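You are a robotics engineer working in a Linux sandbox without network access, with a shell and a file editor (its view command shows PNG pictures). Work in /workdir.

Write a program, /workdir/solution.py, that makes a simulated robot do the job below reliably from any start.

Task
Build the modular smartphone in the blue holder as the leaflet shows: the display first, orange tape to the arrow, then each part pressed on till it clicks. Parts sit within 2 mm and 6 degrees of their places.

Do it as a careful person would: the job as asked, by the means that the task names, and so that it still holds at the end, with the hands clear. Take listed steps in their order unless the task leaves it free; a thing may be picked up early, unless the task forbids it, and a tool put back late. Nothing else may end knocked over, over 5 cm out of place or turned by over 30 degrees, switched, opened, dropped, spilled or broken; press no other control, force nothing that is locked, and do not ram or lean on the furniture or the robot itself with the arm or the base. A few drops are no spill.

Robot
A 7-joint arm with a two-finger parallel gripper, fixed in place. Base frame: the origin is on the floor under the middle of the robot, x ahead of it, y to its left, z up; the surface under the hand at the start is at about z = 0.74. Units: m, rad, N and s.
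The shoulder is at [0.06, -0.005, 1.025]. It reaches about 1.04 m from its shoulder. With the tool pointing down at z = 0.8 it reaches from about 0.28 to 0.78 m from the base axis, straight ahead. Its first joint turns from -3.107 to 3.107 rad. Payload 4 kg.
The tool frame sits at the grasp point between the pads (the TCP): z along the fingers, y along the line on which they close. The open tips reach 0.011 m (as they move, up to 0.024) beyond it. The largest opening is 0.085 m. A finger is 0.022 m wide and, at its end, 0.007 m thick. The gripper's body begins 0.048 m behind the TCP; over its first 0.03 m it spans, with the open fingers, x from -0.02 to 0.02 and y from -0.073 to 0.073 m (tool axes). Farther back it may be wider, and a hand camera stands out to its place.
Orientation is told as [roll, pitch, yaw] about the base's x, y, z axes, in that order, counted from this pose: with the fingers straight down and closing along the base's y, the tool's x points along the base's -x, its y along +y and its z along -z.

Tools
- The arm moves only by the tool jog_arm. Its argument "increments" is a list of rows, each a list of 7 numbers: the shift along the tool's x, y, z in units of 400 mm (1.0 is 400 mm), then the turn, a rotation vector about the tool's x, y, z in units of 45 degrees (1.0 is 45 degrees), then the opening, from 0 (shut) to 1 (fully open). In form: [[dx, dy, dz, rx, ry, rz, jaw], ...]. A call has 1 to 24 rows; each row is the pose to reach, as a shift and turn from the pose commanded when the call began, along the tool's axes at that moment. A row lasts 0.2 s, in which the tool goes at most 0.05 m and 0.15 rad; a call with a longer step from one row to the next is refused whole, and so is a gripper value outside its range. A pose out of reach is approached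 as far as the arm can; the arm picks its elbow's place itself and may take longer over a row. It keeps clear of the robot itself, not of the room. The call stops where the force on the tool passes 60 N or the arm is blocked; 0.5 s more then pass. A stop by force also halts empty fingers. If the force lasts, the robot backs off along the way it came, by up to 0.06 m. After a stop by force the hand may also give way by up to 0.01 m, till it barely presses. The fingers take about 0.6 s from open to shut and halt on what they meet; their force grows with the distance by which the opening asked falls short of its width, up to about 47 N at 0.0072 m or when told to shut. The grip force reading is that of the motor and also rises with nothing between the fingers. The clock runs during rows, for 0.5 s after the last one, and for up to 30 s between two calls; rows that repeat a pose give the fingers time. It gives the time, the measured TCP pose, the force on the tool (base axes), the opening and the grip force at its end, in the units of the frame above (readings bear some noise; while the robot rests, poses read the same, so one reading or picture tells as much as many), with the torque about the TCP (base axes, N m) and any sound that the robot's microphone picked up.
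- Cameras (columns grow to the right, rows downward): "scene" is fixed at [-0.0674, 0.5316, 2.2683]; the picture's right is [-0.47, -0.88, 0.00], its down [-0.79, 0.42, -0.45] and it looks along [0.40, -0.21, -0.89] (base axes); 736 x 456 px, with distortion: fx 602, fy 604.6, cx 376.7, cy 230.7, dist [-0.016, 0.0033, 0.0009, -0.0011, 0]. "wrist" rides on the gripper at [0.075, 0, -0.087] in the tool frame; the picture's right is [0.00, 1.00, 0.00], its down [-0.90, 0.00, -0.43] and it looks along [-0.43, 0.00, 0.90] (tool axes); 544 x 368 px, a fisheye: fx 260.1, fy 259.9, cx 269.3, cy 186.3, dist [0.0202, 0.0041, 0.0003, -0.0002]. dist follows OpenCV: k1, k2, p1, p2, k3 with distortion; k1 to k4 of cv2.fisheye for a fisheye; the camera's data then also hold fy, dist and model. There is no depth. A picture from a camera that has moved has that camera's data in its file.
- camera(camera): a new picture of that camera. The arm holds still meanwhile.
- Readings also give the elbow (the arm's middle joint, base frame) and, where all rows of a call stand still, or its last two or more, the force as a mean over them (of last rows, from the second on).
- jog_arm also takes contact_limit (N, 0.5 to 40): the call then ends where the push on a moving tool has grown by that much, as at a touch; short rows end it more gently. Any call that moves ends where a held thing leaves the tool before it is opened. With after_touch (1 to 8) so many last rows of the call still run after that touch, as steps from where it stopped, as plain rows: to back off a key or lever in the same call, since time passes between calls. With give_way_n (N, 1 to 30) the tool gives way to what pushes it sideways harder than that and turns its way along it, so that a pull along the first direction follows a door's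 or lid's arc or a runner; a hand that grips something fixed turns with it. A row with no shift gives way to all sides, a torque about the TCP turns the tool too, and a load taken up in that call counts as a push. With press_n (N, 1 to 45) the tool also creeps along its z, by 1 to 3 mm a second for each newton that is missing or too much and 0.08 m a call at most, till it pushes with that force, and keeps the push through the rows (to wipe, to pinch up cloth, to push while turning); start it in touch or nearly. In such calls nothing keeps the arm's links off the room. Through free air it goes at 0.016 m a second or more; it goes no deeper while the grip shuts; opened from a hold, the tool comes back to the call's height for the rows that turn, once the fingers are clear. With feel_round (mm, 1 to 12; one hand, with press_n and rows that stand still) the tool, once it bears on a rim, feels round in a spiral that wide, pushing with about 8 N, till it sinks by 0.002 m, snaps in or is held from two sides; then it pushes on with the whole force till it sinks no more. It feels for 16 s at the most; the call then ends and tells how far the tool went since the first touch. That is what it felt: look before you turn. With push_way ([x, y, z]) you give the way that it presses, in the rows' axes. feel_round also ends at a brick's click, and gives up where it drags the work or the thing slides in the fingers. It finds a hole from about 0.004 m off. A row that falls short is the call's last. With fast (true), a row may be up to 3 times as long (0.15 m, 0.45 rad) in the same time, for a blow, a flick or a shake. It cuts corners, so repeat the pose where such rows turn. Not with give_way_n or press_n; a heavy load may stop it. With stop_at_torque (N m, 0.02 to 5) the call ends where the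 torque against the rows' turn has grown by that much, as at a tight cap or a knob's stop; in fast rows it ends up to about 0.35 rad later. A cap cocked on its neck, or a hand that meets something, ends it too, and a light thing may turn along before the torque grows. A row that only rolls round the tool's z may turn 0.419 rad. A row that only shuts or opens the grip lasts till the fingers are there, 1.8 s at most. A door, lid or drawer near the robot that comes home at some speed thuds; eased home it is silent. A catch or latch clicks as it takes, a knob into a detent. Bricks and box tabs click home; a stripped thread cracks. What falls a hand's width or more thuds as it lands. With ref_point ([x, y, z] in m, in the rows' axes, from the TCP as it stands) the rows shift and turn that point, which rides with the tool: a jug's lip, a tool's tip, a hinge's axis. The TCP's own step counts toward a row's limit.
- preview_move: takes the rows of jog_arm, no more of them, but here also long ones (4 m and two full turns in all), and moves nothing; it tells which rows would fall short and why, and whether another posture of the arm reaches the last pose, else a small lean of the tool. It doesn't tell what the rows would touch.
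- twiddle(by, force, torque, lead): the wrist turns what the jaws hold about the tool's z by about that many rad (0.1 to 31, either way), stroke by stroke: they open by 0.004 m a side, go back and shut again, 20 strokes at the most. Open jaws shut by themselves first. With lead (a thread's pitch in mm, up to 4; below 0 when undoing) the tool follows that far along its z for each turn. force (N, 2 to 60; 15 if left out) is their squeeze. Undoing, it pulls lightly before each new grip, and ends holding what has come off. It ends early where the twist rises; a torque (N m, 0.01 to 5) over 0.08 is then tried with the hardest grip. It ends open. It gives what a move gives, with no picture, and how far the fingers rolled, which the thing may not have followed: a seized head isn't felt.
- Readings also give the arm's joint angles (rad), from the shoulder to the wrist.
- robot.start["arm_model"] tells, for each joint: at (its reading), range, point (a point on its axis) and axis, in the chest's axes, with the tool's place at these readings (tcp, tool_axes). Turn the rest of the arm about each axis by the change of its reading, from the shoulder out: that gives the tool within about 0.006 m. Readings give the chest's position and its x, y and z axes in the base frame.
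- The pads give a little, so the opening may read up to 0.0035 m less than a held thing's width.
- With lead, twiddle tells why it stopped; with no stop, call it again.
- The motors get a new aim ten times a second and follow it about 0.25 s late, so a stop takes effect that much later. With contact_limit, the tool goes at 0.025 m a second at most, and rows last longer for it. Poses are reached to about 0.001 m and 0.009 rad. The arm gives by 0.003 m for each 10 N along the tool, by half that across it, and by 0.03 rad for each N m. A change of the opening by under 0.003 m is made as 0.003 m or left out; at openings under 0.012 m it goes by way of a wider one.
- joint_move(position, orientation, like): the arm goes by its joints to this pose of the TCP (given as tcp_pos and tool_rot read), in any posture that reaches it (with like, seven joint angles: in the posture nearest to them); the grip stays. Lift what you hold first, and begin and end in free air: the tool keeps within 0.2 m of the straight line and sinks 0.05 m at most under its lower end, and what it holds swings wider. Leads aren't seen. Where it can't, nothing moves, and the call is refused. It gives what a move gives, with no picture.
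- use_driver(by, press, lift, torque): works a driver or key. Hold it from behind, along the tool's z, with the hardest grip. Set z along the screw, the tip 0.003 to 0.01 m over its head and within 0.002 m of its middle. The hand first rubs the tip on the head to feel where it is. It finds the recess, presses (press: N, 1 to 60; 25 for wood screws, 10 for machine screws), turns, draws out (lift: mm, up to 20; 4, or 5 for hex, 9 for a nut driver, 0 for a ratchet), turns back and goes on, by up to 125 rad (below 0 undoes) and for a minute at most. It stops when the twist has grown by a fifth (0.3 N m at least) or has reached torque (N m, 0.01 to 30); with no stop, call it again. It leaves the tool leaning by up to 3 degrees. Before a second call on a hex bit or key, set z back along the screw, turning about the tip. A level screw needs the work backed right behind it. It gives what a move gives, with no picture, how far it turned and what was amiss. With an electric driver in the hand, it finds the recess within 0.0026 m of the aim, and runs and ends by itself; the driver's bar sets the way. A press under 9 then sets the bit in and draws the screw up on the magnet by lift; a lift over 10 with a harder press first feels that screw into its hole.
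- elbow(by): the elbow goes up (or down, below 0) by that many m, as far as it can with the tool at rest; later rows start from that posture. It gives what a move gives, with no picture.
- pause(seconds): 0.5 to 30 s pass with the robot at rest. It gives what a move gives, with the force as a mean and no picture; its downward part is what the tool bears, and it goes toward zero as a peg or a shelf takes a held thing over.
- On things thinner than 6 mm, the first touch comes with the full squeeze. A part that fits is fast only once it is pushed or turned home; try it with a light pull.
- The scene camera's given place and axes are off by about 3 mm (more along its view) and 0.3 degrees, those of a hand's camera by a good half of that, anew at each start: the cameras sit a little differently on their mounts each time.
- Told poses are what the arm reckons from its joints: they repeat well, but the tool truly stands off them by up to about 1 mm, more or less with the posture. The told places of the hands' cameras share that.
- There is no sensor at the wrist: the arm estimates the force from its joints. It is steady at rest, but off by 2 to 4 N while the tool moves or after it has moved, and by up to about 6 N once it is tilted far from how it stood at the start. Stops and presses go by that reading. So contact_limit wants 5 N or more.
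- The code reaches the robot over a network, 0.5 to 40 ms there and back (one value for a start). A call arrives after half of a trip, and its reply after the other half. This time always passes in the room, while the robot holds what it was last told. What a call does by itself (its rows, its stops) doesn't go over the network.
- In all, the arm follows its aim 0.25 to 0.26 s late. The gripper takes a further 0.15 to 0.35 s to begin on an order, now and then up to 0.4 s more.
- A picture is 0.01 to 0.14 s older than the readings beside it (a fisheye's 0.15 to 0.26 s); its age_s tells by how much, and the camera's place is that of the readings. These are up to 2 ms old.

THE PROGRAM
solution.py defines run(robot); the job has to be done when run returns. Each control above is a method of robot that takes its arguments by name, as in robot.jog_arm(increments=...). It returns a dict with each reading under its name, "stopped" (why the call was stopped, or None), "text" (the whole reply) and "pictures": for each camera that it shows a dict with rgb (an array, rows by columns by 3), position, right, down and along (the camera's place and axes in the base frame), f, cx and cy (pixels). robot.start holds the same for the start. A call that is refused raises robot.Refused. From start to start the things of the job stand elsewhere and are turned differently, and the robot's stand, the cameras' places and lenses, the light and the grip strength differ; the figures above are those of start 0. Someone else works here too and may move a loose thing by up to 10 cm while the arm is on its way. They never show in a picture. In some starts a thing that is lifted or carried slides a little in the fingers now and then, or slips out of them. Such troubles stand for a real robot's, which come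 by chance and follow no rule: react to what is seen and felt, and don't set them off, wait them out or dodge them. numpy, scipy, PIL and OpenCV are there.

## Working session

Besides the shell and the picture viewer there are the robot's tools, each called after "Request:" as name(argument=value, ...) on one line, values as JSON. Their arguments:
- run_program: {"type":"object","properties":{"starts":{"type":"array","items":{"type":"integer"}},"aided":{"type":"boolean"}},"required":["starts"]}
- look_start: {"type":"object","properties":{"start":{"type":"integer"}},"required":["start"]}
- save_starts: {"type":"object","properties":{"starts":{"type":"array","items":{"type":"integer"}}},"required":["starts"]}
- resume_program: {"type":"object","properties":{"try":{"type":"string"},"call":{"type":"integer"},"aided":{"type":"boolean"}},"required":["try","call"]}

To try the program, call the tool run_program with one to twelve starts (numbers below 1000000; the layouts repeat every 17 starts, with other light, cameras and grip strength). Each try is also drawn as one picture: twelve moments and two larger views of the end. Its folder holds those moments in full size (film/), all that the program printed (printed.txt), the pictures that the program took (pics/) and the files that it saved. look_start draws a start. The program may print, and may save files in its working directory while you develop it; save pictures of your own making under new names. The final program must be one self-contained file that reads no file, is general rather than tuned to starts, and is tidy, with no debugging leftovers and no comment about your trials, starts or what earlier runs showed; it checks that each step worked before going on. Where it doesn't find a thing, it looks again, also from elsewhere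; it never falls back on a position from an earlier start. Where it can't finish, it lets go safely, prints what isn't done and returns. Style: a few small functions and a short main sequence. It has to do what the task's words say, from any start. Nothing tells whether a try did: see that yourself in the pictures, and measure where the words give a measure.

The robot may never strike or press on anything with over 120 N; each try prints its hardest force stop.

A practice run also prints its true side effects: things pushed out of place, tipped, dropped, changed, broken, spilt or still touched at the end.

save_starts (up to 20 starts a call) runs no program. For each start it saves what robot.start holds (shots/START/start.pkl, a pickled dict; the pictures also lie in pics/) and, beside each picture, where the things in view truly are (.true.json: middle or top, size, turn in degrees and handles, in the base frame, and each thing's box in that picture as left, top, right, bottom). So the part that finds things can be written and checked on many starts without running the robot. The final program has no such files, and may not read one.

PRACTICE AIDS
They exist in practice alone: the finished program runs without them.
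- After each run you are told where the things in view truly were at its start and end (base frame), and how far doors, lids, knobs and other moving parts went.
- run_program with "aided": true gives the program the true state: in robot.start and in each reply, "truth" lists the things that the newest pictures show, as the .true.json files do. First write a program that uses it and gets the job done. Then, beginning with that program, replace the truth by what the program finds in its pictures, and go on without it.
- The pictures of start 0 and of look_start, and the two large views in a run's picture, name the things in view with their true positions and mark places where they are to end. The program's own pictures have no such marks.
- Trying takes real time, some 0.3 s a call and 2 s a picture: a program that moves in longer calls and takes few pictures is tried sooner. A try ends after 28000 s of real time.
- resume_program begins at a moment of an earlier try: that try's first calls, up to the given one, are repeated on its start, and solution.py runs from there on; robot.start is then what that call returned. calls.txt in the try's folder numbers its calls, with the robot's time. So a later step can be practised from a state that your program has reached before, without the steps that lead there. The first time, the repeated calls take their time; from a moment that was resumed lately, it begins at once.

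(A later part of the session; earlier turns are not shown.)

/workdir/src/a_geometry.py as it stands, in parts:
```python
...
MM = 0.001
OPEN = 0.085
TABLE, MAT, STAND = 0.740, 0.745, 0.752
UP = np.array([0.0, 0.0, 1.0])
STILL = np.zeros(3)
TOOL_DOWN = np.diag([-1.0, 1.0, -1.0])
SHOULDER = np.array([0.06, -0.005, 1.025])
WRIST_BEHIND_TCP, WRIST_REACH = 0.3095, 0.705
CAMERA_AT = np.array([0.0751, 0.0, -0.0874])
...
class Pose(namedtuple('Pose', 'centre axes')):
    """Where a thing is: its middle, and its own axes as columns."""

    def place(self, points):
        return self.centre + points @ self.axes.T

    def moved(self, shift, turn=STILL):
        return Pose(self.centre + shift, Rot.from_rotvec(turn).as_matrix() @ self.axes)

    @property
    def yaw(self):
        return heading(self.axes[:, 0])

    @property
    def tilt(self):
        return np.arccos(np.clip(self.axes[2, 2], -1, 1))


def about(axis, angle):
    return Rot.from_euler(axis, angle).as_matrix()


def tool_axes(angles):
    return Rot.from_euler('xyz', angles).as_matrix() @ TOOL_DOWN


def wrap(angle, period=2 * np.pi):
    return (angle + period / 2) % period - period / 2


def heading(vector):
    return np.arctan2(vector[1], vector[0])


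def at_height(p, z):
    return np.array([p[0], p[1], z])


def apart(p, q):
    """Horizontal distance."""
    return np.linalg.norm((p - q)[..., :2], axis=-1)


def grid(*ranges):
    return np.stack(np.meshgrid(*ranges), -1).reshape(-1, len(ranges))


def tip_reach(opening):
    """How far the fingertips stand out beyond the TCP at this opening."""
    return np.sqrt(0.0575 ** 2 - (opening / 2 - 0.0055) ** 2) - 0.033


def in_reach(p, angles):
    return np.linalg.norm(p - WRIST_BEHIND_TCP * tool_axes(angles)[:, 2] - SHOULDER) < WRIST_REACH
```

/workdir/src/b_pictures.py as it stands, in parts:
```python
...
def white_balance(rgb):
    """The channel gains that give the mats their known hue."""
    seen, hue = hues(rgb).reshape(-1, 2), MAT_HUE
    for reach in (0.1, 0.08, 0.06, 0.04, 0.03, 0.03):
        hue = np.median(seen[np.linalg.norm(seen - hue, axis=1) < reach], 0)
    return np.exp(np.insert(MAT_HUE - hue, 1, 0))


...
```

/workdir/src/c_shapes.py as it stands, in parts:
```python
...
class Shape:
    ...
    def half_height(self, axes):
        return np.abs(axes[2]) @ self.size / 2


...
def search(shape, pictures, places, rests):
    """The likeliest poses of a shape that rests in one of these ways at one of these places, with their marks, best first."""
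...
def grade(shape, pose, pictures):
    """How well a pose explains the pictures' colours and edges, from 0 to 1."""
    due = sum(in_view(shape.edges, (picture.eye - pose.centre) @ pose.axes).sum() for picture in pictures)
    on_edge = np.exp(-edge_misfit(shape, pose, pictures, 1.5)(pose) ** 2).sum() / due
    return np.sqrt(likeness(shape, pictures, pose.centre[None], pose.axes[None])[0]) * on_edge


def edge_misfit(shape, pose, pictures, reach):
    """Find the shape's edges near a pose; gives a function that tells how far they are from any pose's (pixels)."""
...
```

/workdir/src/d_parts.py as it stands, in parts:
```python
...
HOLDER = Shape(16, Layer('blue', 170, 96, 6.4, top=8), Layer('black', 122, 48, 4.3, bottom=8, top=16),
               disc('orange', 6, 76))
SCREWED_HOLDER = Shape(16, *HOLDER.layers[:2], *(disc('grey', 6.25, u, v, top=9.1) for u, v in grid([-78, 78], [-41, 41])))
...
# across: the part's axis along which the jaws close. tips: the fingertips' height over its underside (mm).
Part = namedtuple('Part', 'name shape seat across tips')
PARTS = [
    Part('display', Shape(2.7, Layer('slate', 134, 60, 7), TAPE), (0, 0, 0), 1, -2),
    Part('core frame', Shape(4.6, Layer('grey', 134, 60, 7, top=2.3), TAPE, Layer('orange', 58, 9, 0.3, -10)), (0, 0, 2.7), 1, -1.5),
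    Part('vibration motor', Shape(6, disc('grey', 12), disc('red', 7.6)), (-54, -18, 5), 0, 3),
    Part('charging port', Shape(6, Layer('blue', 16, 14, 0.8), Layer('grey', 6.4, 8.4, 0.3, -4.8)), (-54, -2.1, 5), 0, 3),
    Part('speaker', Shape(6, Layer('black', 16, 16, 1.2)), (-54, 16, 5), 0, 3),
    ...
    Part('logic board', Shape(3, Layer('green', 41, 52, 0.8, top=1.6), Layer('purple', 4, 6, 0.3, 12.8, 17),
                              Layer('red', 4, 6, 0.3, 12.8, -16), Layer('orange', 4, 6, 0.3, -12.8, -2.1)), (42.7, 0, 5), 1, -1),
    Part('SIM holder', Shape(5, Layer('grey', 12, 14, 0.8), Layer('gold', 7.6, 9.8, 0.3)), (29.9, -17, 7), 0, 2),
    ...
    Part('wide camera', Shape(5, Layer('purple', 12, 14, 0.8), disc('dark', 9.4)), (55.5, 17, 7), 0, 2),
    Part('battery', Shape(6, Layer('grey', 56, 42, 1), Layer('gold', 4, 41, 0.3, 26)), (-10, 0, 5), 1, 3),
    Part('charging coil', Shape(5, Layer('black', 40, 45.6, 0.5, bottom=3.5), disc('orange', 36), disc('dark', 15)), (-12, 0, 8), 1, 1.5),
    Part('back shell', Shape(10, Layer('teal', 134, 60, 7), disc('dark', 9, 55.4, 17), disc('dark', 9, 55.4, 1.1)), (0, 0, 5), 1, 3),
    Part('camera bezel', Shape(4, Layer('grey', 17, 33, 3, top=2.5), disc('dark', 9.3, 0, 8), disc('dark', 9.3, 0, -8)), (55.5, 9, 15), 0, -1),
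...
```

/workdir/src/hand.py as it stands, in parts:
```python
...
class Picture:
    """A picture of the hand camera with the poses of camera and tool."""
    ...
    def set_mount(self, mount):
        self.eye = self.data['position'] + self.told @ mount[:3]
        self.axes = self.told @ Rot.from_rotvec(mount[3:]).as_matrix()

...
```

View /workdir/view/a.png

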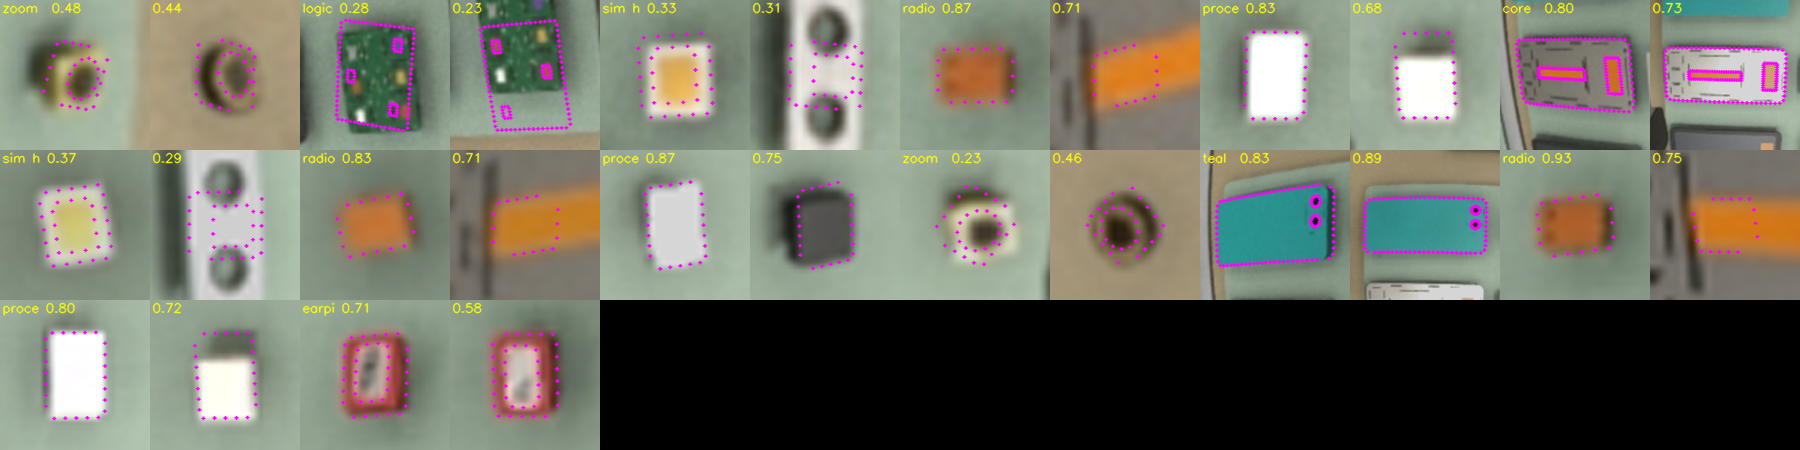

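```bash
cd /workdir && python3 - <<'E'
import json,pickle,numpy as np,collections
np.set_printoptions(suppress=True,precision=3,linewidth=220)
names=collections.Counter()
for n in range(17):
    J=json.load(open(f'shots/{n}/pics/000_scene.true.json'))
    if n==0: print(J.keys(), str(J)[:600])
    T=J['things'] if 'things' in J else list(J.values())[-1]
    for t in T: names[t['name']]+=1
    s=pickle.load(open(f'shots/{n}/start.pkl','rb'))
    D={t['name']:t for t in T}
    print(n,np.array(s['tcp_pos']),s['chest position'],*['%s%s'%(k[:5],D[k]['centre'][:2]+[D[k]['yaw']]) for k in('teal back shell','logic board','module bracket','processor shield','camera bezel') if k in D])
print(names)
print(s['arm_model'])
E
```

```text
dict_keys(['time_s', 'things']) {'time_s': 0.0, 'things': [{'name': 'display module', 'centre': [0.536, 0.43, 0.753], 'size': [0.134, 0.06, 0.003], 'yaw': -88.0, 'tilt': 0, 'foot_top_z': [0.752, 0.755], 'box': [276, 275, 329, 315]}, {'name': 'core frame', 'centre': [0.631, 0.434, 0.754], 'size': [0.134, 0.06, 0.005], 'yaw': -88.0, 'tilt': 0, 'foot_top_z': [0.752, 0.757], 'box': [261, 247, 312, 286]}, {'name': 'speaker module', 'centre': [0.6, 0.082, 0.755], 'size': [0.016, 0.016, 0.006], 'yaw': -90.0, 'tilt': 0, 'foot_top_z': [0.752, 0.758], 'box': [401, 217, 407, 225]}, {'name': 'charging port module', 'centre': [0.6, 0.03,
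0 [ 0.509 -0.19   0.984] [0.0, -0.0001, 1.0249] teal [0.726, 0.437, -88.0] logic[0.541, 0.316, -88.0] modul[0.776, -0.072, -90.0] proce[0.601, -0.074, -90.0]
1 [0.335 0.316 1.043] [-0.0, -0.0, 1.0249] teal [0.658, 0.384, -89.0] logic[0.47, 0.268, -89.0] modul[0.653, -0.125, -82.0] proce[0.48, -0.149, -82.0]
2 [0.485 0.039 1.076] [0.0001, -0.0, 1.0248] teal [0.747, 0.3, -90.0] logic[0.556, 0.187, -90.0] modul[0.701, -0.263, -90.0] proce[0.526, -0.262, -90.0]
3 [0.449 0.1   1.068] [0.0001, -0.0002, 1.0248] teal [0.664, 0.346, -87.0] logic[0.481, 0.221, -87.0] modul[0.657, -0.21, -89.0] proce[0.482, -0.213, -89.0]
4 [0.537 0.082 1.   ] [0.0001, 0.0001, 1.025] teal [0.698, 0.389, -92.0] logic[0.505, 0.281, -92.0] modul[0.721, -0.158, -88.0] proce[0.546, -0.163, -88.0]
5 [0.517 0.166 0.994] [0.0001, 0.0, 1.0247] teal [0.702, 0.291, -92.0] logic[0.509, 0.182, -92.0] modul[0.666, -0.245, -82.0] proce[0.492, -0.269, -82.0]
6 [0.284 0.328 1.02 ] [-0.0, -0.0001, 1.0247] teal [0.724, 0.492, -91.0] logic[0.532, 0.382, -91.0] modul[0.719, -0.041, -89.0] proce[0.544, -0.043, -89.0] camer[0.718, 0.037, -89.0]
7 [0.425 0.176 1.08 ] [0.0001, 0.0, 1.0248] teal [0.668, 0.389, -88.0] logic[0.483, 0.267, -88.0] modul[0.662, -0.161, -90.0] proce[0.487, -0.161, -90.0]
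8 [ 0.481 -0.254  1.034] [0.0, 0.0003, 1.025] teal [0.675, 0.343, -92.0] logic[0.482, 0.234, -92.0] modul[0.652, -0.19, -80.0] proce[0.48, -0.221, -80.0]
9 [0.43  0.311 0.996] [0.0001, 0.0, 1.0249] teal [0.725, 0.333, -91.0] logic[0.533, 0.222, -91.0] modul[0.732, -0.175, -83.0] proce[0.559, -0.196, -83.0]
10 [ 0.448 -0.106  1.046] [-0.0001, -0.0001, 1.0248] teal [0.755, 0.397, -90.0] logic[0.565, 0.283, -90.0] modul[0.716, -0.123, -90.0] proce[0.541, -0.125, -90.0] camer[0.715, -0.045, -90.0]
11 [0.495 0.191 0.991] [-0.0001, 0.0002, 1.0249] teal [0.609, 0.442, -91.0] logic[0.417, 0.333, -91.0] modul[0.617, -0.105, -90.0] proce[0.442, -0.106, -90.0]
12 [0.257 0.381 1.016] [0.0001, -0.0001, 1.0246] teal [0.746, 0.447, -87.0] logic[0.561, 0.324, -87.0] modul[0.694, -0.107, -101.0] proce[0.522, -0.074, -101.0] camer[0.709, -0.031, -101.0]
13 [ 0.421 -0.316  1.074] [-0.0001, 0.0, 1.0247] teal [0.663, 0.332, -90.0] logic[0.472, 0.219, -90.0] modul[0.62, -0.185, -87.0] proce[0.445, -0.193, -87.0]
14 [ 0.419 -0.262  1.091] [0.0002, -0.0001, 1.0248] teal [0.705, 0.447, -90.0] logic[0.515, 0.333, -90.0] modul[0.657, -0.111, -108.0] proce[0.491, -0.057, -108.0] camer[0.681, -0.037, -108.0]
15 [ 0.375 -0.272  1.079] [-0.0001, -0.0001, 1.0248] teal [0.604, 0.294, -91.0] logic[0.412, 0.183, -91.0] modul[0.546, -0.252, -94.0] proce[0.372, -0.24, -94.0]
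16 [ 0.46  -0.002  1.022] [0.0, -0.0, 1.0249] teal [0.655, 0.447, -90.0] logic[0.465, 0.333, -90.0] modul[0.659, -0.074, -86.0] proce[0.484, -0.085, -86.0]
Counter({'display module': 17, 'core frame': 17, 'speaker module': 17, 'charging port module': 17, 'vibration motor': 17, 'module bracket': 17, 'logic board': 17, 'processor shield': 17, 'sim holder': 17, 'zoom camera': 17, 'earpiece module': 17, 'slim battery': 17, 'charging coil': 17, 'teal back shell': 17, 'wide camera': 16, 'radio shield': 13, 'camera bezel': 4, 'lens ring': 1})
{'at': [2.19859, -0.74892, 1.49714, 1.68215, 0.74752, 1.53798, 2.38429], 'range': [[-3.05433, 3.05433], [-2.19911, 2.19911], [-3.05433, 3.05433], [0.03491, 2.53073], [-3.05433, 3.05433], [-2.04204, 2.04204], [-3.05433, 3.05433]], 'point': [[0.06, 0.0, -0.1284], [0.0644, 0.0032, 0.0], [0.1536, -0.109, 0.1541], [0.2346, -0.2214, 0.3125], [0.3829, -0.0748, 0.3103], [0.4597, -0.0019, 0.3069], [0.4598, -0.0018, 0.1395]], 'axis': [[0.0, 0.0, 1.0], [-0.8093, -0.5874, 0.0], [-0.3999, 0.551, -0.7325], [-0.4886, 0.548, 0.6789], [-0.7263, -0.6867, 0.0316], [-0.687, 0.7266, -0.0007], [-0.0013, -0.0003, 1.0]], 'slides': [False, False, False, False, False, False, False], 'tcp': [0.46, -0.0017, -0.0026], 'tool_axes': [[-1.0, -0.0001, -0.0013], [-0.0001, 1.0, 0.0003], [0.0013, 0.0003, -1.0]]}
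```

View /workdir/runs/014_start15/film.png

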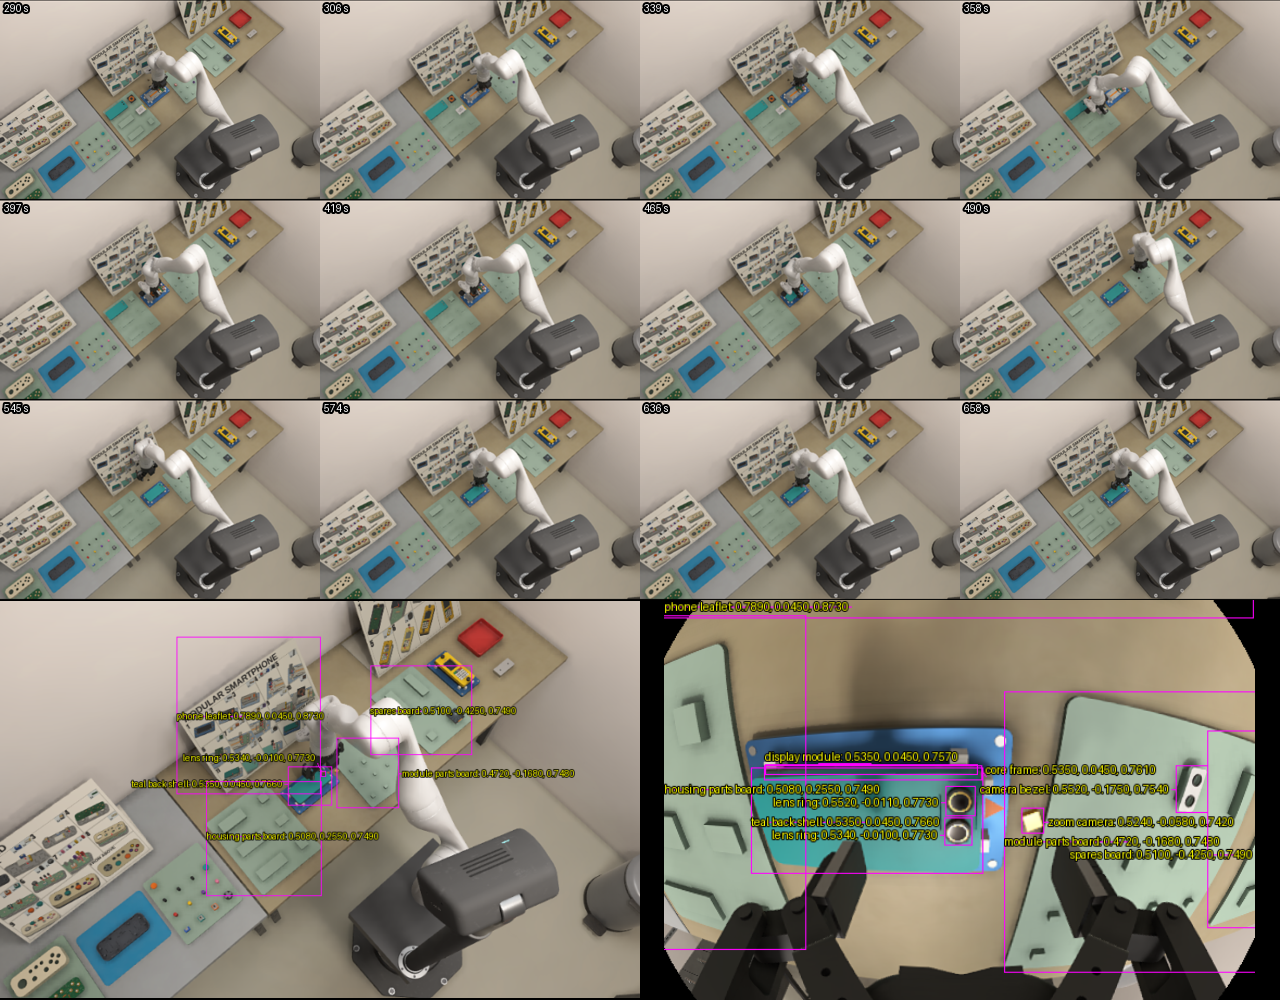

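```bash
cd /workdir && mv src/hand.py dev/hand_old.py && python3 - <<'E'
s=open('src/a_geometry.py').read()
s=s.replace('''    @property
    def yaw(self):''','''    def carrying(self, inner):
        """The pose of a thing whose pose within this one is given."""
        return Pose(self.place(inner.centre), self.axes @ inner.axes)

    def within(self, outer):
        return Pose((self.centre - outer.centre) @ outer.axes, outer.axes.T @ self.axes)

    def turn_to(self, other):
        return Rot.from_matrix(other.axes @ self.axes.T).as_rotvec()

    @property
    def yaw(self):''')
s=s.replace('''def wrap(''','''def tool_angles(tool):
    """Roll, pitch and yaw, the yaw counted so that the wrist gets there without winding up."""
    roll, pitch, yaw = Rot.from_matrix(tool.axes @ TOOL_DOWN).as_euler('xyz')
    away = heading(tool.centre - SHOULDER)
    return np.array([roll, pitch, away + (yaw - away) % (2 * np.pi)])


def wrap(''')
a=s.index("def in_reach")
s=s[:a]+'''def in_reach(tool):
    wound = abs(tool_angles(tool)[2] - heading(tool.centre - SHOULDER) - np.pi)
    return wound < 2.5 and np.linalg.norm(tool.place(-WRIST_BEHIND_TCP * UP) - SHOULDER) < WRIST_REACH


'''
open('src/a_geometry.py','w').write(s)
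E
cat > src/e_hand.py <<'E'
# ---------------------------------------------------------------- the hand

class Unfinished(Exception):
    """The job cannot be carried on."""


class Hand:
    """Moves the tool by base-frame poses, takes pictures, and keeps the latest readings."""

    def __init__(self, robot):
        self.robot, self.reply = robot, robot.start
        self.opening, self.clicks = OPEN, 0
        self.mount, self.gains, self.offsets = np.zeros(6), None, []

    @property
    def pose(self):
        offset = np.mean(self.offsets, 0) if self.offsets else 0
        return Pose(np.array(self.reply['tcp_pos']) + offset, tool_axes(self.reply['tool_rot']))

    @property
    def push(self):
        return self.reply['wrist_force'][2]

    def holds(self, width):
        return self.reply['grasp_force'] > 4 and -4 * MM < self.reply['gripper_width'] - width < 1.5 * MM

    def look(self):
        data = self.robot.camera(camera='wrist')['pictures']['wrist']
        if self.gains is None:
            self.gains = white_balance(data['rgb'])
        picture = Picture(data, self.mount, self.gains, self.reply['gripper_width'])
        self.offsets.append(picture.tool.centre - self.reply['tcp_pos'])
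        return picture

    def jog(self, steps, **options):
        """Run (shift, turn) steps, given in base axes from the present pose; False if they were stopped."""
        axes = self.pose.axes
        rows = [[*(shift @ axes / 0.4), *(turn @ axes / (np.pi / 4)), self.opening / OPEN] for shift, turn in steps]
        self.reply = self.robot.jog_arm(increments=np.array(rows).tolist(), **options)
        self.clicks += 'snap' in str(self.reply.get('heard'))
        return not self.reply['stopped']

    def set_opening(self, opening):
        self.opening = float(np.clip(opening, 0, OPEN))
        self.jog([(STILL, STILL)] * 3)

    def go(self, goal, step=0.04, **options):
        """Move in a straight line, by so much a row; False if the move was stopped."""
        for _ in range(8):
            now = self.pose
            shift, start, swing = goal.centre - now.centre, tool_angles(now), tool_angles(goal) - tool_angles(now)
            count = int(max(np.linalg.norm(shift) / step, np.abs(swing).sum() / 0.14)) + 1
            shares = np.minimum(np.arange(1, min(count + 2, 24) + 1) / count, 1)
            steps = [(shift * s, now.turn_to(Pose(None, tool_axes(start + swing * s)))) for s in shares]
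            if not self.jog(steps, **options):
                return False
            if np.linalg.norm(goal.centre - self.pose.centre) < 4 * MM and np.abs(self.pose.turn_to(goal)).max() < 0.03:
                return True
        return False

    def settle(self, goal):
        """Take up the joints' slack till the tool stands at the goal."""
        for _ in range(7):
            shift, turn = goal.centre - self.pose.centre, self.pose.turn_to(goal)
            if np.abs(shift).max() < 0.4 * MM and np.abs(turn).max() < 0.007:
                break
            self.jog([(0.8 * shift, 0.6 * turn * (np.abs(turn) > 0.004))])

    def rise(self, height):
        """Go straight up till the TCP is at least this high."""
        now = self.pose
        return now.centre[2] > height - 2 * MM or self.go(Pose(at_height(now.centre, height), now.axes), step=0.012)

    def press(self, goal, force, deepest=1.5 * MM):
        """Go down on a goal's line and push straight, against the arm's give, till a click, this force or this depth
        under the goal. Gives the height over the goal at which it ended, and eases off."""
        arms = [goal.centre - SHOULDER, goal.centre - self.reply['elbow']]
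        bends = [np.cross(arm, UP) / 1300 for arm in arms]
        give = sum(np.cross(bend, arm) for bend, arm in zip(bends, arms)) + 0.0003 * UP
        rest, clicks, aim, load = self.push, self.clicks, self.pose.centre[2], 0
        stride = give[2] * min(4, force / 2)
        for _ in range(60):
            height, push = self.pose.centre[2], self.push - rest
            if push > force or height < goal.centre[2] - deepest or self.clicks > clicks:
                break
            aim -= stride
            more = (max(0, (height - aim - stride / 2) / give[2]) if push > 2.5 else 0) - load
            shift = -give * more if load + more else 0.5 * (goal.centre - self.pose.centre)
            load += more
            if not self.jog([(at_height(shift, -stride), -sum(bends) * more)] * 2):
                break
        height = self.pose.centre[2]
        if not self.reply['stopped']:
            self.jog([(at_height(give * load, max(height - aim, 0)), sum(bends) * load)] * 2)
        return height - goal.centre[2]


E
cat > src/f_task.py <<'E'
# ---------------------------------------------------------------- finding the holder and the parts

UPRIGHT = [np.eye(3)]
TRAVEL = 0.815


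def viewpoint(p, yaw, pitch):
    """A tool pose at p, pitched further and drawn in as far as the reach demands."""
    for extra, pull in grid(np.arange(0, 0.55, 0.05), np.arange(0, 0.3, 0.01)):
        tool = Pose(p - pull * at_height(p - SHOULDER, 0), tool_axes([0, pitch + extra, yaw]))
        if in_reach(tool):
            break
    return tool


def area(centre, reach, pitch):
    span = np.arange(-reach, reach + 1e-9, pitch)
    places = grid(span, span, [0]) + centre
    return places[apart(places, centre) < reach]


def find_holder(hand):
    """Look for the blue holder from above, and from other places till it is seen."""
    start = [0.52, 0.12, 1.06]
    hand.reply = hand.robot.joint_move(position=start, orientation=[0, 0.2, np.pi], like=[0.2, 0.3, 0, 1.2, 0, 1.3, 0])
    for x, y in [(0.55, 0.0), (0.55, 0.3), (0.45, -0.25), (0.4, 0.15), (0.4, 0.45)]:
        hand.go(viewpoint(np.array([x, y, 1.05]), np.pi, 0.35))
        picture = hand.look()
        found = search(HOLDER, [picture], area(at_height(picture.eye, TABLE), 0.4, HOLDER.pitch), UPRIGHT)
        if found and found[0][0] > 0.45:
            return found[0][1]
    raise Unfinished('the blue holder was not found')


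def calibrate(hand, holder):
    """Touch the holder's pad and view it from all round; fits the camera's mount and gives the pose of the pad's top."""
    pictures = []
    for yaw, pitch, height in [(180, 0, 0.13), (90, 0.1, 0.08), (135, 0.45, 0.07), (225, 0.1, 0.08),
                               (270, 0.45, 0.07), (270, 0, 0.09), (180, 0.5, 0.07), (180, 0, 0.07)]:
        hand.go(viewpoint(holder.centre + UP * height, np.radians(yaw), pitch))
        pictures.append(hand.look())
    holder = fit_mount(hand, holder, pictures, None)
    hand.set_opening(0)
    touch = Pose(holder.centre + UP * (8 * MM + tip_reach(0)), tool_axes([0, 0, np.pi]))
    hand.go(touch.moved(UP * 6 * MM), step=0.012)
    hand.settle(touch.moved(UP * 5 * MM))
    error = hand.press(touch, 7, deepest=5 * MM)
    hand.rise(TRAVEL)
    if abs(error) > 4.5 * MM:
        raise Unfinished("the holder's pad was not felt where it was seen")
    holder = fit_mount(hand, holder, pictures, holder.centre[2] + error)
    return holder.moved(UP * 8 * MM)


def fit_mount(hand, holder, pictures, height):
    """Fit the holder's pose and the camera's mount together; height is that of the holder's middle, if known."""
    def misfits(x):
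        for picture in pictures:
            picture.set_mount(x[4:])
        known = 0 if height is None else (holder.centre[2] + x[2] - height) / (0.02 * MM)
        return np.r_[misfit(holder.moved(x[:3], UP * x[3])), known, x[4:] / scale[4:] * 0.3]

    scale = np.array([MM, MM, MM, 0.005] + [MM] * 3 + [0.005] * 3)
    for reach in (6, 4, 3, 2, 1.5, 1.5):
        misfit = edge_misfit(SCREWED_HOLDER, holder, pictures, reach)
        start = np.r_[0, 0, 0 if height is None else height - holder.centre[2], 0, hand.mount]
        x = least_squares(misfits, start, x_scale=scale, loss='cauchy', f_scale=reach / 4).x
        misfits(x)
        holder, hand.mount = holder.moved(x[:3], UP * x[3]), x[4:]
    if grade(HOLDER, holder, pictures) < 0.4:
        raise Unfinished('the blue holder could not be measured')
    return holder


class Bench:
    """The holder's pad, and pictures of the bench around it in which to look for parts."""

    def __init__(self, hand):
        self.hand = hand
        self.pad = calibrate(hand, find_holder(hand))
        self.survey()

    def survey(self):
        hand = self.hand
        hand.rise(TRAVEL)
        hand.set_opening(OPEN)
        self.pictures, self.emptied = [], []
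        sideways = [0.3, 0.15, 0, -0.15, -0.3]
        for x, y in [(-0.14, y) for y in sideways] + [(0.01, y) for y in sideways[::-1]]:
            hand.go(viewpoint(at_height(self.pad.centre + [x, y, 0], 0.87), np.pi, 0.3))
            self.pictures.append(hand.look())

    def open_places(self, places):
        """Those of these places that are on the bench and not on the holder."""
        x, y, _ = (places - self.pad.centre).T
        u, v, _ = np.abs((places - self.pad.centre) @ self.pad.axes).T
        return places[(x > -0.24) & (x < 0.19) & (np.abs(y) < 0.45) & ((u > 0.088) | (v > 0.051))]

    def guesses(self, part):
        """Where the survey's pictures seem to show a part, best first."""
        found = []
        for picture in self.pictures:
            places = self.open_places(area(at_height(picture.eye, STAND), 0.25, part.shape.pitch))
            found += search(part.shape, [picture], places, UPRIGHT)
        seen = list(self.emptied)
        for mark, pose in sorted(found, key=lambda entry: -entry[0]):
            if mark > 0.2 and all(apart(pose.centre, place) > 0.015 for place in seen):
                seen.append(pose.centre)
                yield pose

    def inspect(self, part, guess, rests):
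        """Measure a part in two close views round a guessed pose; gives its mark and pose, best first."""
        hand, shape = self.hand, part.shape
        tool = self.plan(part, guess, self.seat(part))[0]
        tool = tool.moved(-tool.axes[:, 2] * (0.03 + shape.size.max() / 4))
        aside = -0.06 * tool.axes[:, 1] * np.sign(tool.axes[:, 1] @ (tool.centre - SHOULDER))
        hand.rise(TRAVEL)
        hand.opening = OPEN
        pictures = []
        for view in (tool.moved(aside), tool):
            hand.go(Pose(at_height(view.centre, max(view.centre[2], TRAVEL)), view.axes))
            pictures.insert(0, hand.look())
        places = area(guess.centre - UP * shape.half_height(guess.axes), 0.02 + shape.size.max() / 4, shape.pitch)
        return search(shape, pictures, places, rests)

    def locate(self, part):
        for attempt in range(3):
            for _, guess in zip(range(4), self.guesses(part)):
                found = self.inspect(part, guess, UPRIGHT)
                if found and found[0][0] > 0.45:
                    return found[0][1]
            self.survey()
        raise Unfinished(f'the {part.name} was not found')

    def seat(self, part):
        return self.pad.carrying(Pose(np.array(part.seat) * MM + UP * part.shape.size[2] / 2, np.eye(3)))

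    def clear(self, tool):
        """Whether the arm reaches a tool pose, with the camera short of the leaflet."""
        x, _, z = tool.place(CAMERA_AT * 1.25) - self.pad.centre
        return in_reach(tool) and x < 0.14 + 0.4 * z

    def plan(self, part, pose, seat):
        """A way to grip a part that serves where it lies and at its seat: the tool's pose at each."""
        length = part.shape.size[1 - part.across]
        bottom = pose.centre[2] - part.shape.half_height(pose.axes)
        tips = max(part.tips * MM, (0.3 * MM if bottom < STAND - 3 * MM else -1))
        ways = []
        pitches = np.radians([0, 5, 10, 15, 20, 25, 30, 35, 40, 45, 50, 55])
        for pitch, side, flip, along in grid(pitches, [0, np.pi], [0, np.pi] if part.turnable else [0], [0, 0.15, 0.3, 0.38]):
            if along and length < 0.1:
                continue
            axes = tool_axes([0, pitch, side + (part.across - 1) * np.pi / 2])
            corner = np.array([-min(pitch * 0.04, 0.008), 0, tip_reach(part.shape.size[part.across])])
            centre = -axes @ corner + tool_axes([0, 0, side + (part.across - 1) * np.pi / 2])[:, 0] * -along * length
            centre[2] = tips - part.shape.size[2] / 2 - (axes @ [-0.011, 0, corner[2]])[2]
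            grip = Pose(centre, axes)
            level = Pose(pose.centre, about('z', pose.yaw))
            take, put = level.carrying(grip), Pose(seat.centre, seat.axes @ about('z', flip)).carrying(grip)
            cost = pitch + 2 * along + 0.05 * sum(abs(tool_angles(t)[2] - 3.9) for t in (take, put))
            ways.append((cost + 9 * (not self.clear(take)) + 9 * (not self.clear(put)), take, put))
        return min(ways, key=lambda way: way[0])[1:]


# ---------------------------------------------------------------- fitting the parts

def take(hand, part, tool):
    """Grip a part from this tool pose; False if the fingers were stopped or don't hold it."""
    width = part.shape.size[part.across]
    hand.opening = width + 8 * MM
    hand.go(tool.moved(UP * 0.018), step=0.02)
    hand.settle(tool.moved(UP * 0.01))
    if not hand.go(tool.moved(UP * MM), step=0.001, contact_limit=7):
        return False
    hand.settle(tool)
    hand.set_opening(width - (8 if part.tips > 0 else 4) * MM)
    return hand.holds(width)


def carry(hand, part, goal):
    """Bring the held part to just over a tool pose; False if it was lost on the way."""
    now, width = hand.pose, part.shape.size[part.across]
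    height = goal.centre[2] + max(0.009, 0.02 - part.seat[2] * MM)
    hand.rise(height)
    if hand.holds(width):
        hand.go(Pose(at_height(goal.centre, height), goal.axes), step=0.02)
    if hand.holds(width):
        hand.go(goal.moved(UP * 0.008), step=0.005)
        hand.settle(goal.moved(UP * 0.0075))
    return hand.holds(width)


def release(hand, part):
    hand.set_opening(part.shape.size[part.across] + 4 * MM)
    hand.rise(TRAVEL)


def press_home(hand, part, seat):
    top = seat.centre + UP * (part.shape.layers[0].top * MM - part.shape.size[2] / 2)
    goal = Pose(top + UP * tip_reach(0), hand.pose.axes if False else tool_axes([0, 0, seat.yaw + (part.across - 1) * np.pi / 2]))
    hand.opening = 0
    hand.go(Pose(at_height(goal.centre, TRAVEL), goal.axes))
    hand.go(goal.moved(UP * 0.01), step=0.01)
    hand.settle(goal.moved(UP * 0.005))
    hand.press(goal, 52)
    hand.rise(TRAVEL)


def install(bench, part):
    hand, seat = bench.hand, bench.seat(part)
    for attempt in range(3):
        pose = bench.locate(part)
        grip, put = bench.plan(part, pose, seat)
        if not take(hand, part, grip):
            release(hand, part)
            continue
        bench.emptied.append(pose.centre)
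        hand.look()
        error = (hand.pose.centre - grip.centre) @ grip.axes * [1, 0, 1]
        put = put.moved(put.axes @ error)
        if not carry(hand, part, put):
            release(hand, part)
            hand.set_opening(OPEN)
            hand.look()
            raise Unfinished('dropped')
        hand.look()
        clicks = hand.clicks
        height = hand.press(put, 5, deepest=1.0 * MM)
        if part.tips > 0 and hand.clicks == clicks:
            hand.press(put, 45, deepest=1.0 * MM)
        release(hand, part)
        if hand.clicks == clicks:
            bench.inspect(part, seat, UPRIGHT)
            if part.name == 'display':
                return
            press_home(hand, part, seat)
        if hand.clicks > clicks:
            return
        raise Unfinished(f'the {part.name} did not click')
    raise Unfinished(f'the {part.name} could not be fitted')


def run(robot):
    hand = Hand(robot)
    try:
        bench = Bench(hand)
        for part in PARTS:
            install(bench, part)
    except Unfinished as problem:
        print('Not done:', problem)
    hand.rise(0.9)
E
python3 - <<'E'
s=open('/workdir/src/d_parts.py').read()
s=s.replace("'name shape seat across tips')","'name shape seat across tips turnable', defaults=[True])")
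for k in ["(0, 0, 0), 1, -2","(0, 0, 2.7), 1, -1.5","(-54, -2.1, 5), 0, 3","(42.7, 0, 5), 1, -1","(-10, 0, 5), 1, 3","(0, 0, 5), 1, 3"]:
    assert s.count(k+")")==1,k
    s=s.replace(k+")",k+", False)")
open('/workdir/src/d_parts.py','w').write(s)
E
cat > dev/wrap.py <<'E'


# ================================================================ development tracing
import pickle, time, traceback, functools
np.set_printoptions(suppress=True, precision=1, linewidth=220)
NAMES=['display module','core frame','vibration motor','charging port module','speaker module','module bracket','logic board','sim holder','radio shield','processor shield','earpiece module','zoom camera','wide camera','slim battery','charging coil','teal back shell','camera bezel','lens ring','lens ring']
LOG=[]; OUT=[]; STACK=[]; ST={'truth':[], 'part':None, 'n':0}
def say(*a): OUT.append(' '.join(str(x) for x in a))
class Proxy:
    def __init__(s, r): s.r=r; s.start=r.start; s.Refused=r.Refused
    def __getattr__(s, name):
        def call(**kw):
            rep=getattr(s.r,name)(**kw); ST['n']+=1
            e={k:v for k,v in rep.items() if k not in('pictures','text')}
            e.update(call=name,kw=kw,stack=tuple(STACK),part=ST['part'],n=ST['n'])
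            if name=='camera':
                c=rep['pictures'][kw['camera']]; e['cam']=dict(c,rgb=cv2.imencode('.png',c['rgb'])[1]); ST['truth']=rep.get('truth') or []
                h=ST.get('hand')
                if h: e.update(mount=h.mount.copy(),gains=h.gains,width=h.reply['gripper_width'])
            if rep.get('stopped') or rep.get('heard'): say('     #%d'%ST['n'],'/'.join(STACK[-3:]),'t=%.0f'%rep['time_s'],rep.get('stopped') or '',rep.get('heard') or '',np.array(rep['tcp_pos'])*1e3,rep['wrist_force'])
            LOG.append(e); return rep
        return call
def fp(p): return '%s y%.1f t%.0f'%(p.centre*1e3,np.degrees(p.yaw),np.degrees(p.tilt))
def vs_truth(part,p):
    name=NAMES[[q.name for q in PARTS].index(part.name)]
    T=[t for t in ST['truth'] if t['name']==name]
    if not T or p is None: return ''
    t=min(T,key=lambda t:apart(np.array(t['centre']),p.centre))
    return 'err %s y%.1f (tilt %s)'%((p.centre-t['centre'])*1e3,np.degrees(wrap(p.yaw-np.radians(t['yaw']),np.pi if part.turnable else 2*np.pi)),t['tilt'])
def trace(owner,name,show=None):
    get=(lambda:owner[name]) if isinstance(owner,dict) else (lambda:getattr(owner,name))
    try: f=get()
    except (KeyError,AttributeError): return
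    @functools.wraps(f)
    def g(*a,**k):
        STACK.append(name); n0=ST['n']
        if name=='install': ST['part']=a[1].name; say('==',a[1].name,'#%d'%ST['n'],'t=%.0f'%a[0].hand.reply['time_s'])
        try: r=f(*a,**k)
        finally: STACK.pop()
        if show:
            try: say('  '+' '*len(STACK)+name,show(r,n0,*a,**k))
            except Exception as e: say('trace error',name,repr(e))
        return r
    if isinstance(owner,dict): owner[name]=g
    else: setattr(owner,name,g)
def show_press(r,n0,h,goal,force,**k):
    L=[e for e in LOG if e['n']>n0 and 'tcp_pos' in e]; off=np.mean(h.offsets,0)
    return 'F%s -> %s | '%(force,r if not isinstance(r,float) else round(r*1e3,1))+' '.join('%s%d'%((np.array(e['tcp_pos'])+off-goal.centre)*1e3,e['wrist_force'][2]) for e in L[-14:]).replace('[ ','[').replace('  ',' ')
G=globals()
trace(G,'find_holder',lambda r,n0,h:fp(r))
trace(G,'fit_mount',lambda r,n0,h,ho,p,z:'%s mount %s %s grade %.2f'%(fp(r),h.mount[:3]*1e3,np.degrees(h.mount[3:]).round(2).tolist(),grade(HOLDER,r,p)))
trace(Bench,'inspect',lambda r,n0,b,part,guess,*a,**k:'guess '+fp(guess)+' -> '+(' '.join('%.2f'%m for m,p in r[:3])+' '+fp(r[0][1])+' '+vs_truth(part,r[0][1]) if r else 'nothing'))
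trace(Bench,'survey',lambda r,n0,b,*a,**k:'')
trace(G,'take',lambda r,n0,h,part,tool,*a,**k:'%s ang %s e %s w %.1f F %.0f'%(r,np.degrees(tool_angles(tool)),(h.pose.centre-tool.centre)*1e3,h.reply['gripper_width']*1e3,h.reply['grasp_force']))
trace(G,'carry',lambda r,n0,h,*a,**k:'%s w %.1f F %.0f'%(r if isinstance(r,(bool,np.bool_)) else r is not None,h.reply['gripper_width']*1e3,h.reply['grasp_force']))
trace(Hand,'press',show_press)
for _n in('install','release','press_home','calibrate'): trace(G,_n)
_init=Hand.__init__
def _i(s,r): _init(s,r); ST['hand']=s
Hand.__init__=_i
#EXTRA
_run=run
def run(robot):
    t0=time.time(); c0=time.process_time()
    try: _run(Proxy(robot))
    except Exception: say(traceback.format_exc()); print('EXC',traceback.format_exc()[-300:])
    finally:
        open('trace.txt','w').write('\n'.join(OUT)+'\n'); pickle.dump(LOG,open('log.pkl','wb'))
        print('calls',ST['n'],'clicks',ST['hand'].clicks,'last',ST['part'],'real %.0f cpu %.0f'%(time.time()-t0,time.process_time()-c0))
E
cat > mk.sh <<'E'
#!/bin/bash
cd /workdir
if [ "$1" = final ]; then cat src/[a-z]_*.py > solution.py; else cat src/[a-z]_*.py dev/wrap.py $1 > solution.py; fi
python3 -c "import ast;ast.parse(open('solution.py').read())"; wc -l solution.py
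E
chmod +x mk.sh; ./mk.sh; df -h /workdir | tail -1
```

```text
846 solution.py
/dev/vda        252G  2.1G   80G   3% /
```

Request:
run_program(starts=[18], aided=true)

```text
start 18: the program ran to its end; ended at 646 s after 584 calls; force stops 0; side effects: none; picture: runs/017_start18/film.png
truly, at the start (base frame, m): display module middle [0.468, 0.382, 0.753], turned -89.0 degrees; core frame middle [0.563, 0.383, 0.754], turned -89.0 degrees; speaker module middle [0.458, 0.005, 0.755], turned -82.0 degrees; charging port module middle [0.465, -0.046, 0.755], turned -82.0 degrees; vibration motor middle [0.472, -0.098, 0.755], turned -82.0 degrees; module bracket middle [0.653, -0.125, 0.754], turned -82.0 degrees; logic board middle [0.47, 0.268, 0.753], turned -89.0 degrees; processor shield middle [0.48, -0.149, 0.754], turned -82.0 degrees; radio shield middle [0.512, 0.013, 0.754], turned -82.0 degrees; sim holder middle [0.52, -0.038, 0.754], turned -82.0 degrees; wide camera middle [0.527, -0.09, 0.754], turned -82.0 degrees; zoom camera middle [0.534, -0.141, 0.754], turned -82.0 degrees; earpiece module middle [0.567, 0.021, 0.754], turned -82.0 degrees; slim battery middle [0.565, 0.269, 0.755], turned -89.0 degrees; charging coil middle [0.66, 0.27, 0.754], turned -89.0 degrees; teal back shell middle [0.658, 0.384, 0.755], turned -89.0 degrees
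truly, at the end (base frame, m): display module middle [0.585, 0.145, 0.757], turned -90.0 degrees; core frame middle [0.585, 0.145, 0.761], turned -90.0 degrees; speaker module middle [0.601, 0.199, 0.764], turned -179.0 degrees; charging port module middle [0.583, 0.199, 0.764], turned -89.0 degrees; module bracket middle [0.585, 0.199, 0.766], turned -90.0 degrees; logic board middle [0.585, 0.102, 0.763], turned -90.0 degrees; processor shield middle [0.48, -0.149, 0.754], turned -82.0 degrees; radio shield middle [0.512, 0.013, 0.754], turned -82.0 degrees; sim holder middle [0.568, 0.115, 0.766], turned -90.0 degrees; wide camera middle [0.527, -0.09, 0.754], turned -82.0 degrees; zoom camera middle [0.534, -0.141, 0.754], turned -82.0 degrees; earpiece module middle [0.567, 0.021, 0.754], turned -82.0 degrees; slim battery middle [0.565, 0.269, 0.755], turned -89.0 degrees; charging coil middle [0.66, 0.27, 0.754], turned -89.0 degrees; teal back shell middle [0.658, 0.384, 0.755], turned -89.0 degrees; camera bezel middle [0.642, -0.047, 0.754], turned -82.0 degrees
Not done: the radio shield was not found
calls 584 clicks 7 last radio shield real 555 cpu 34
```

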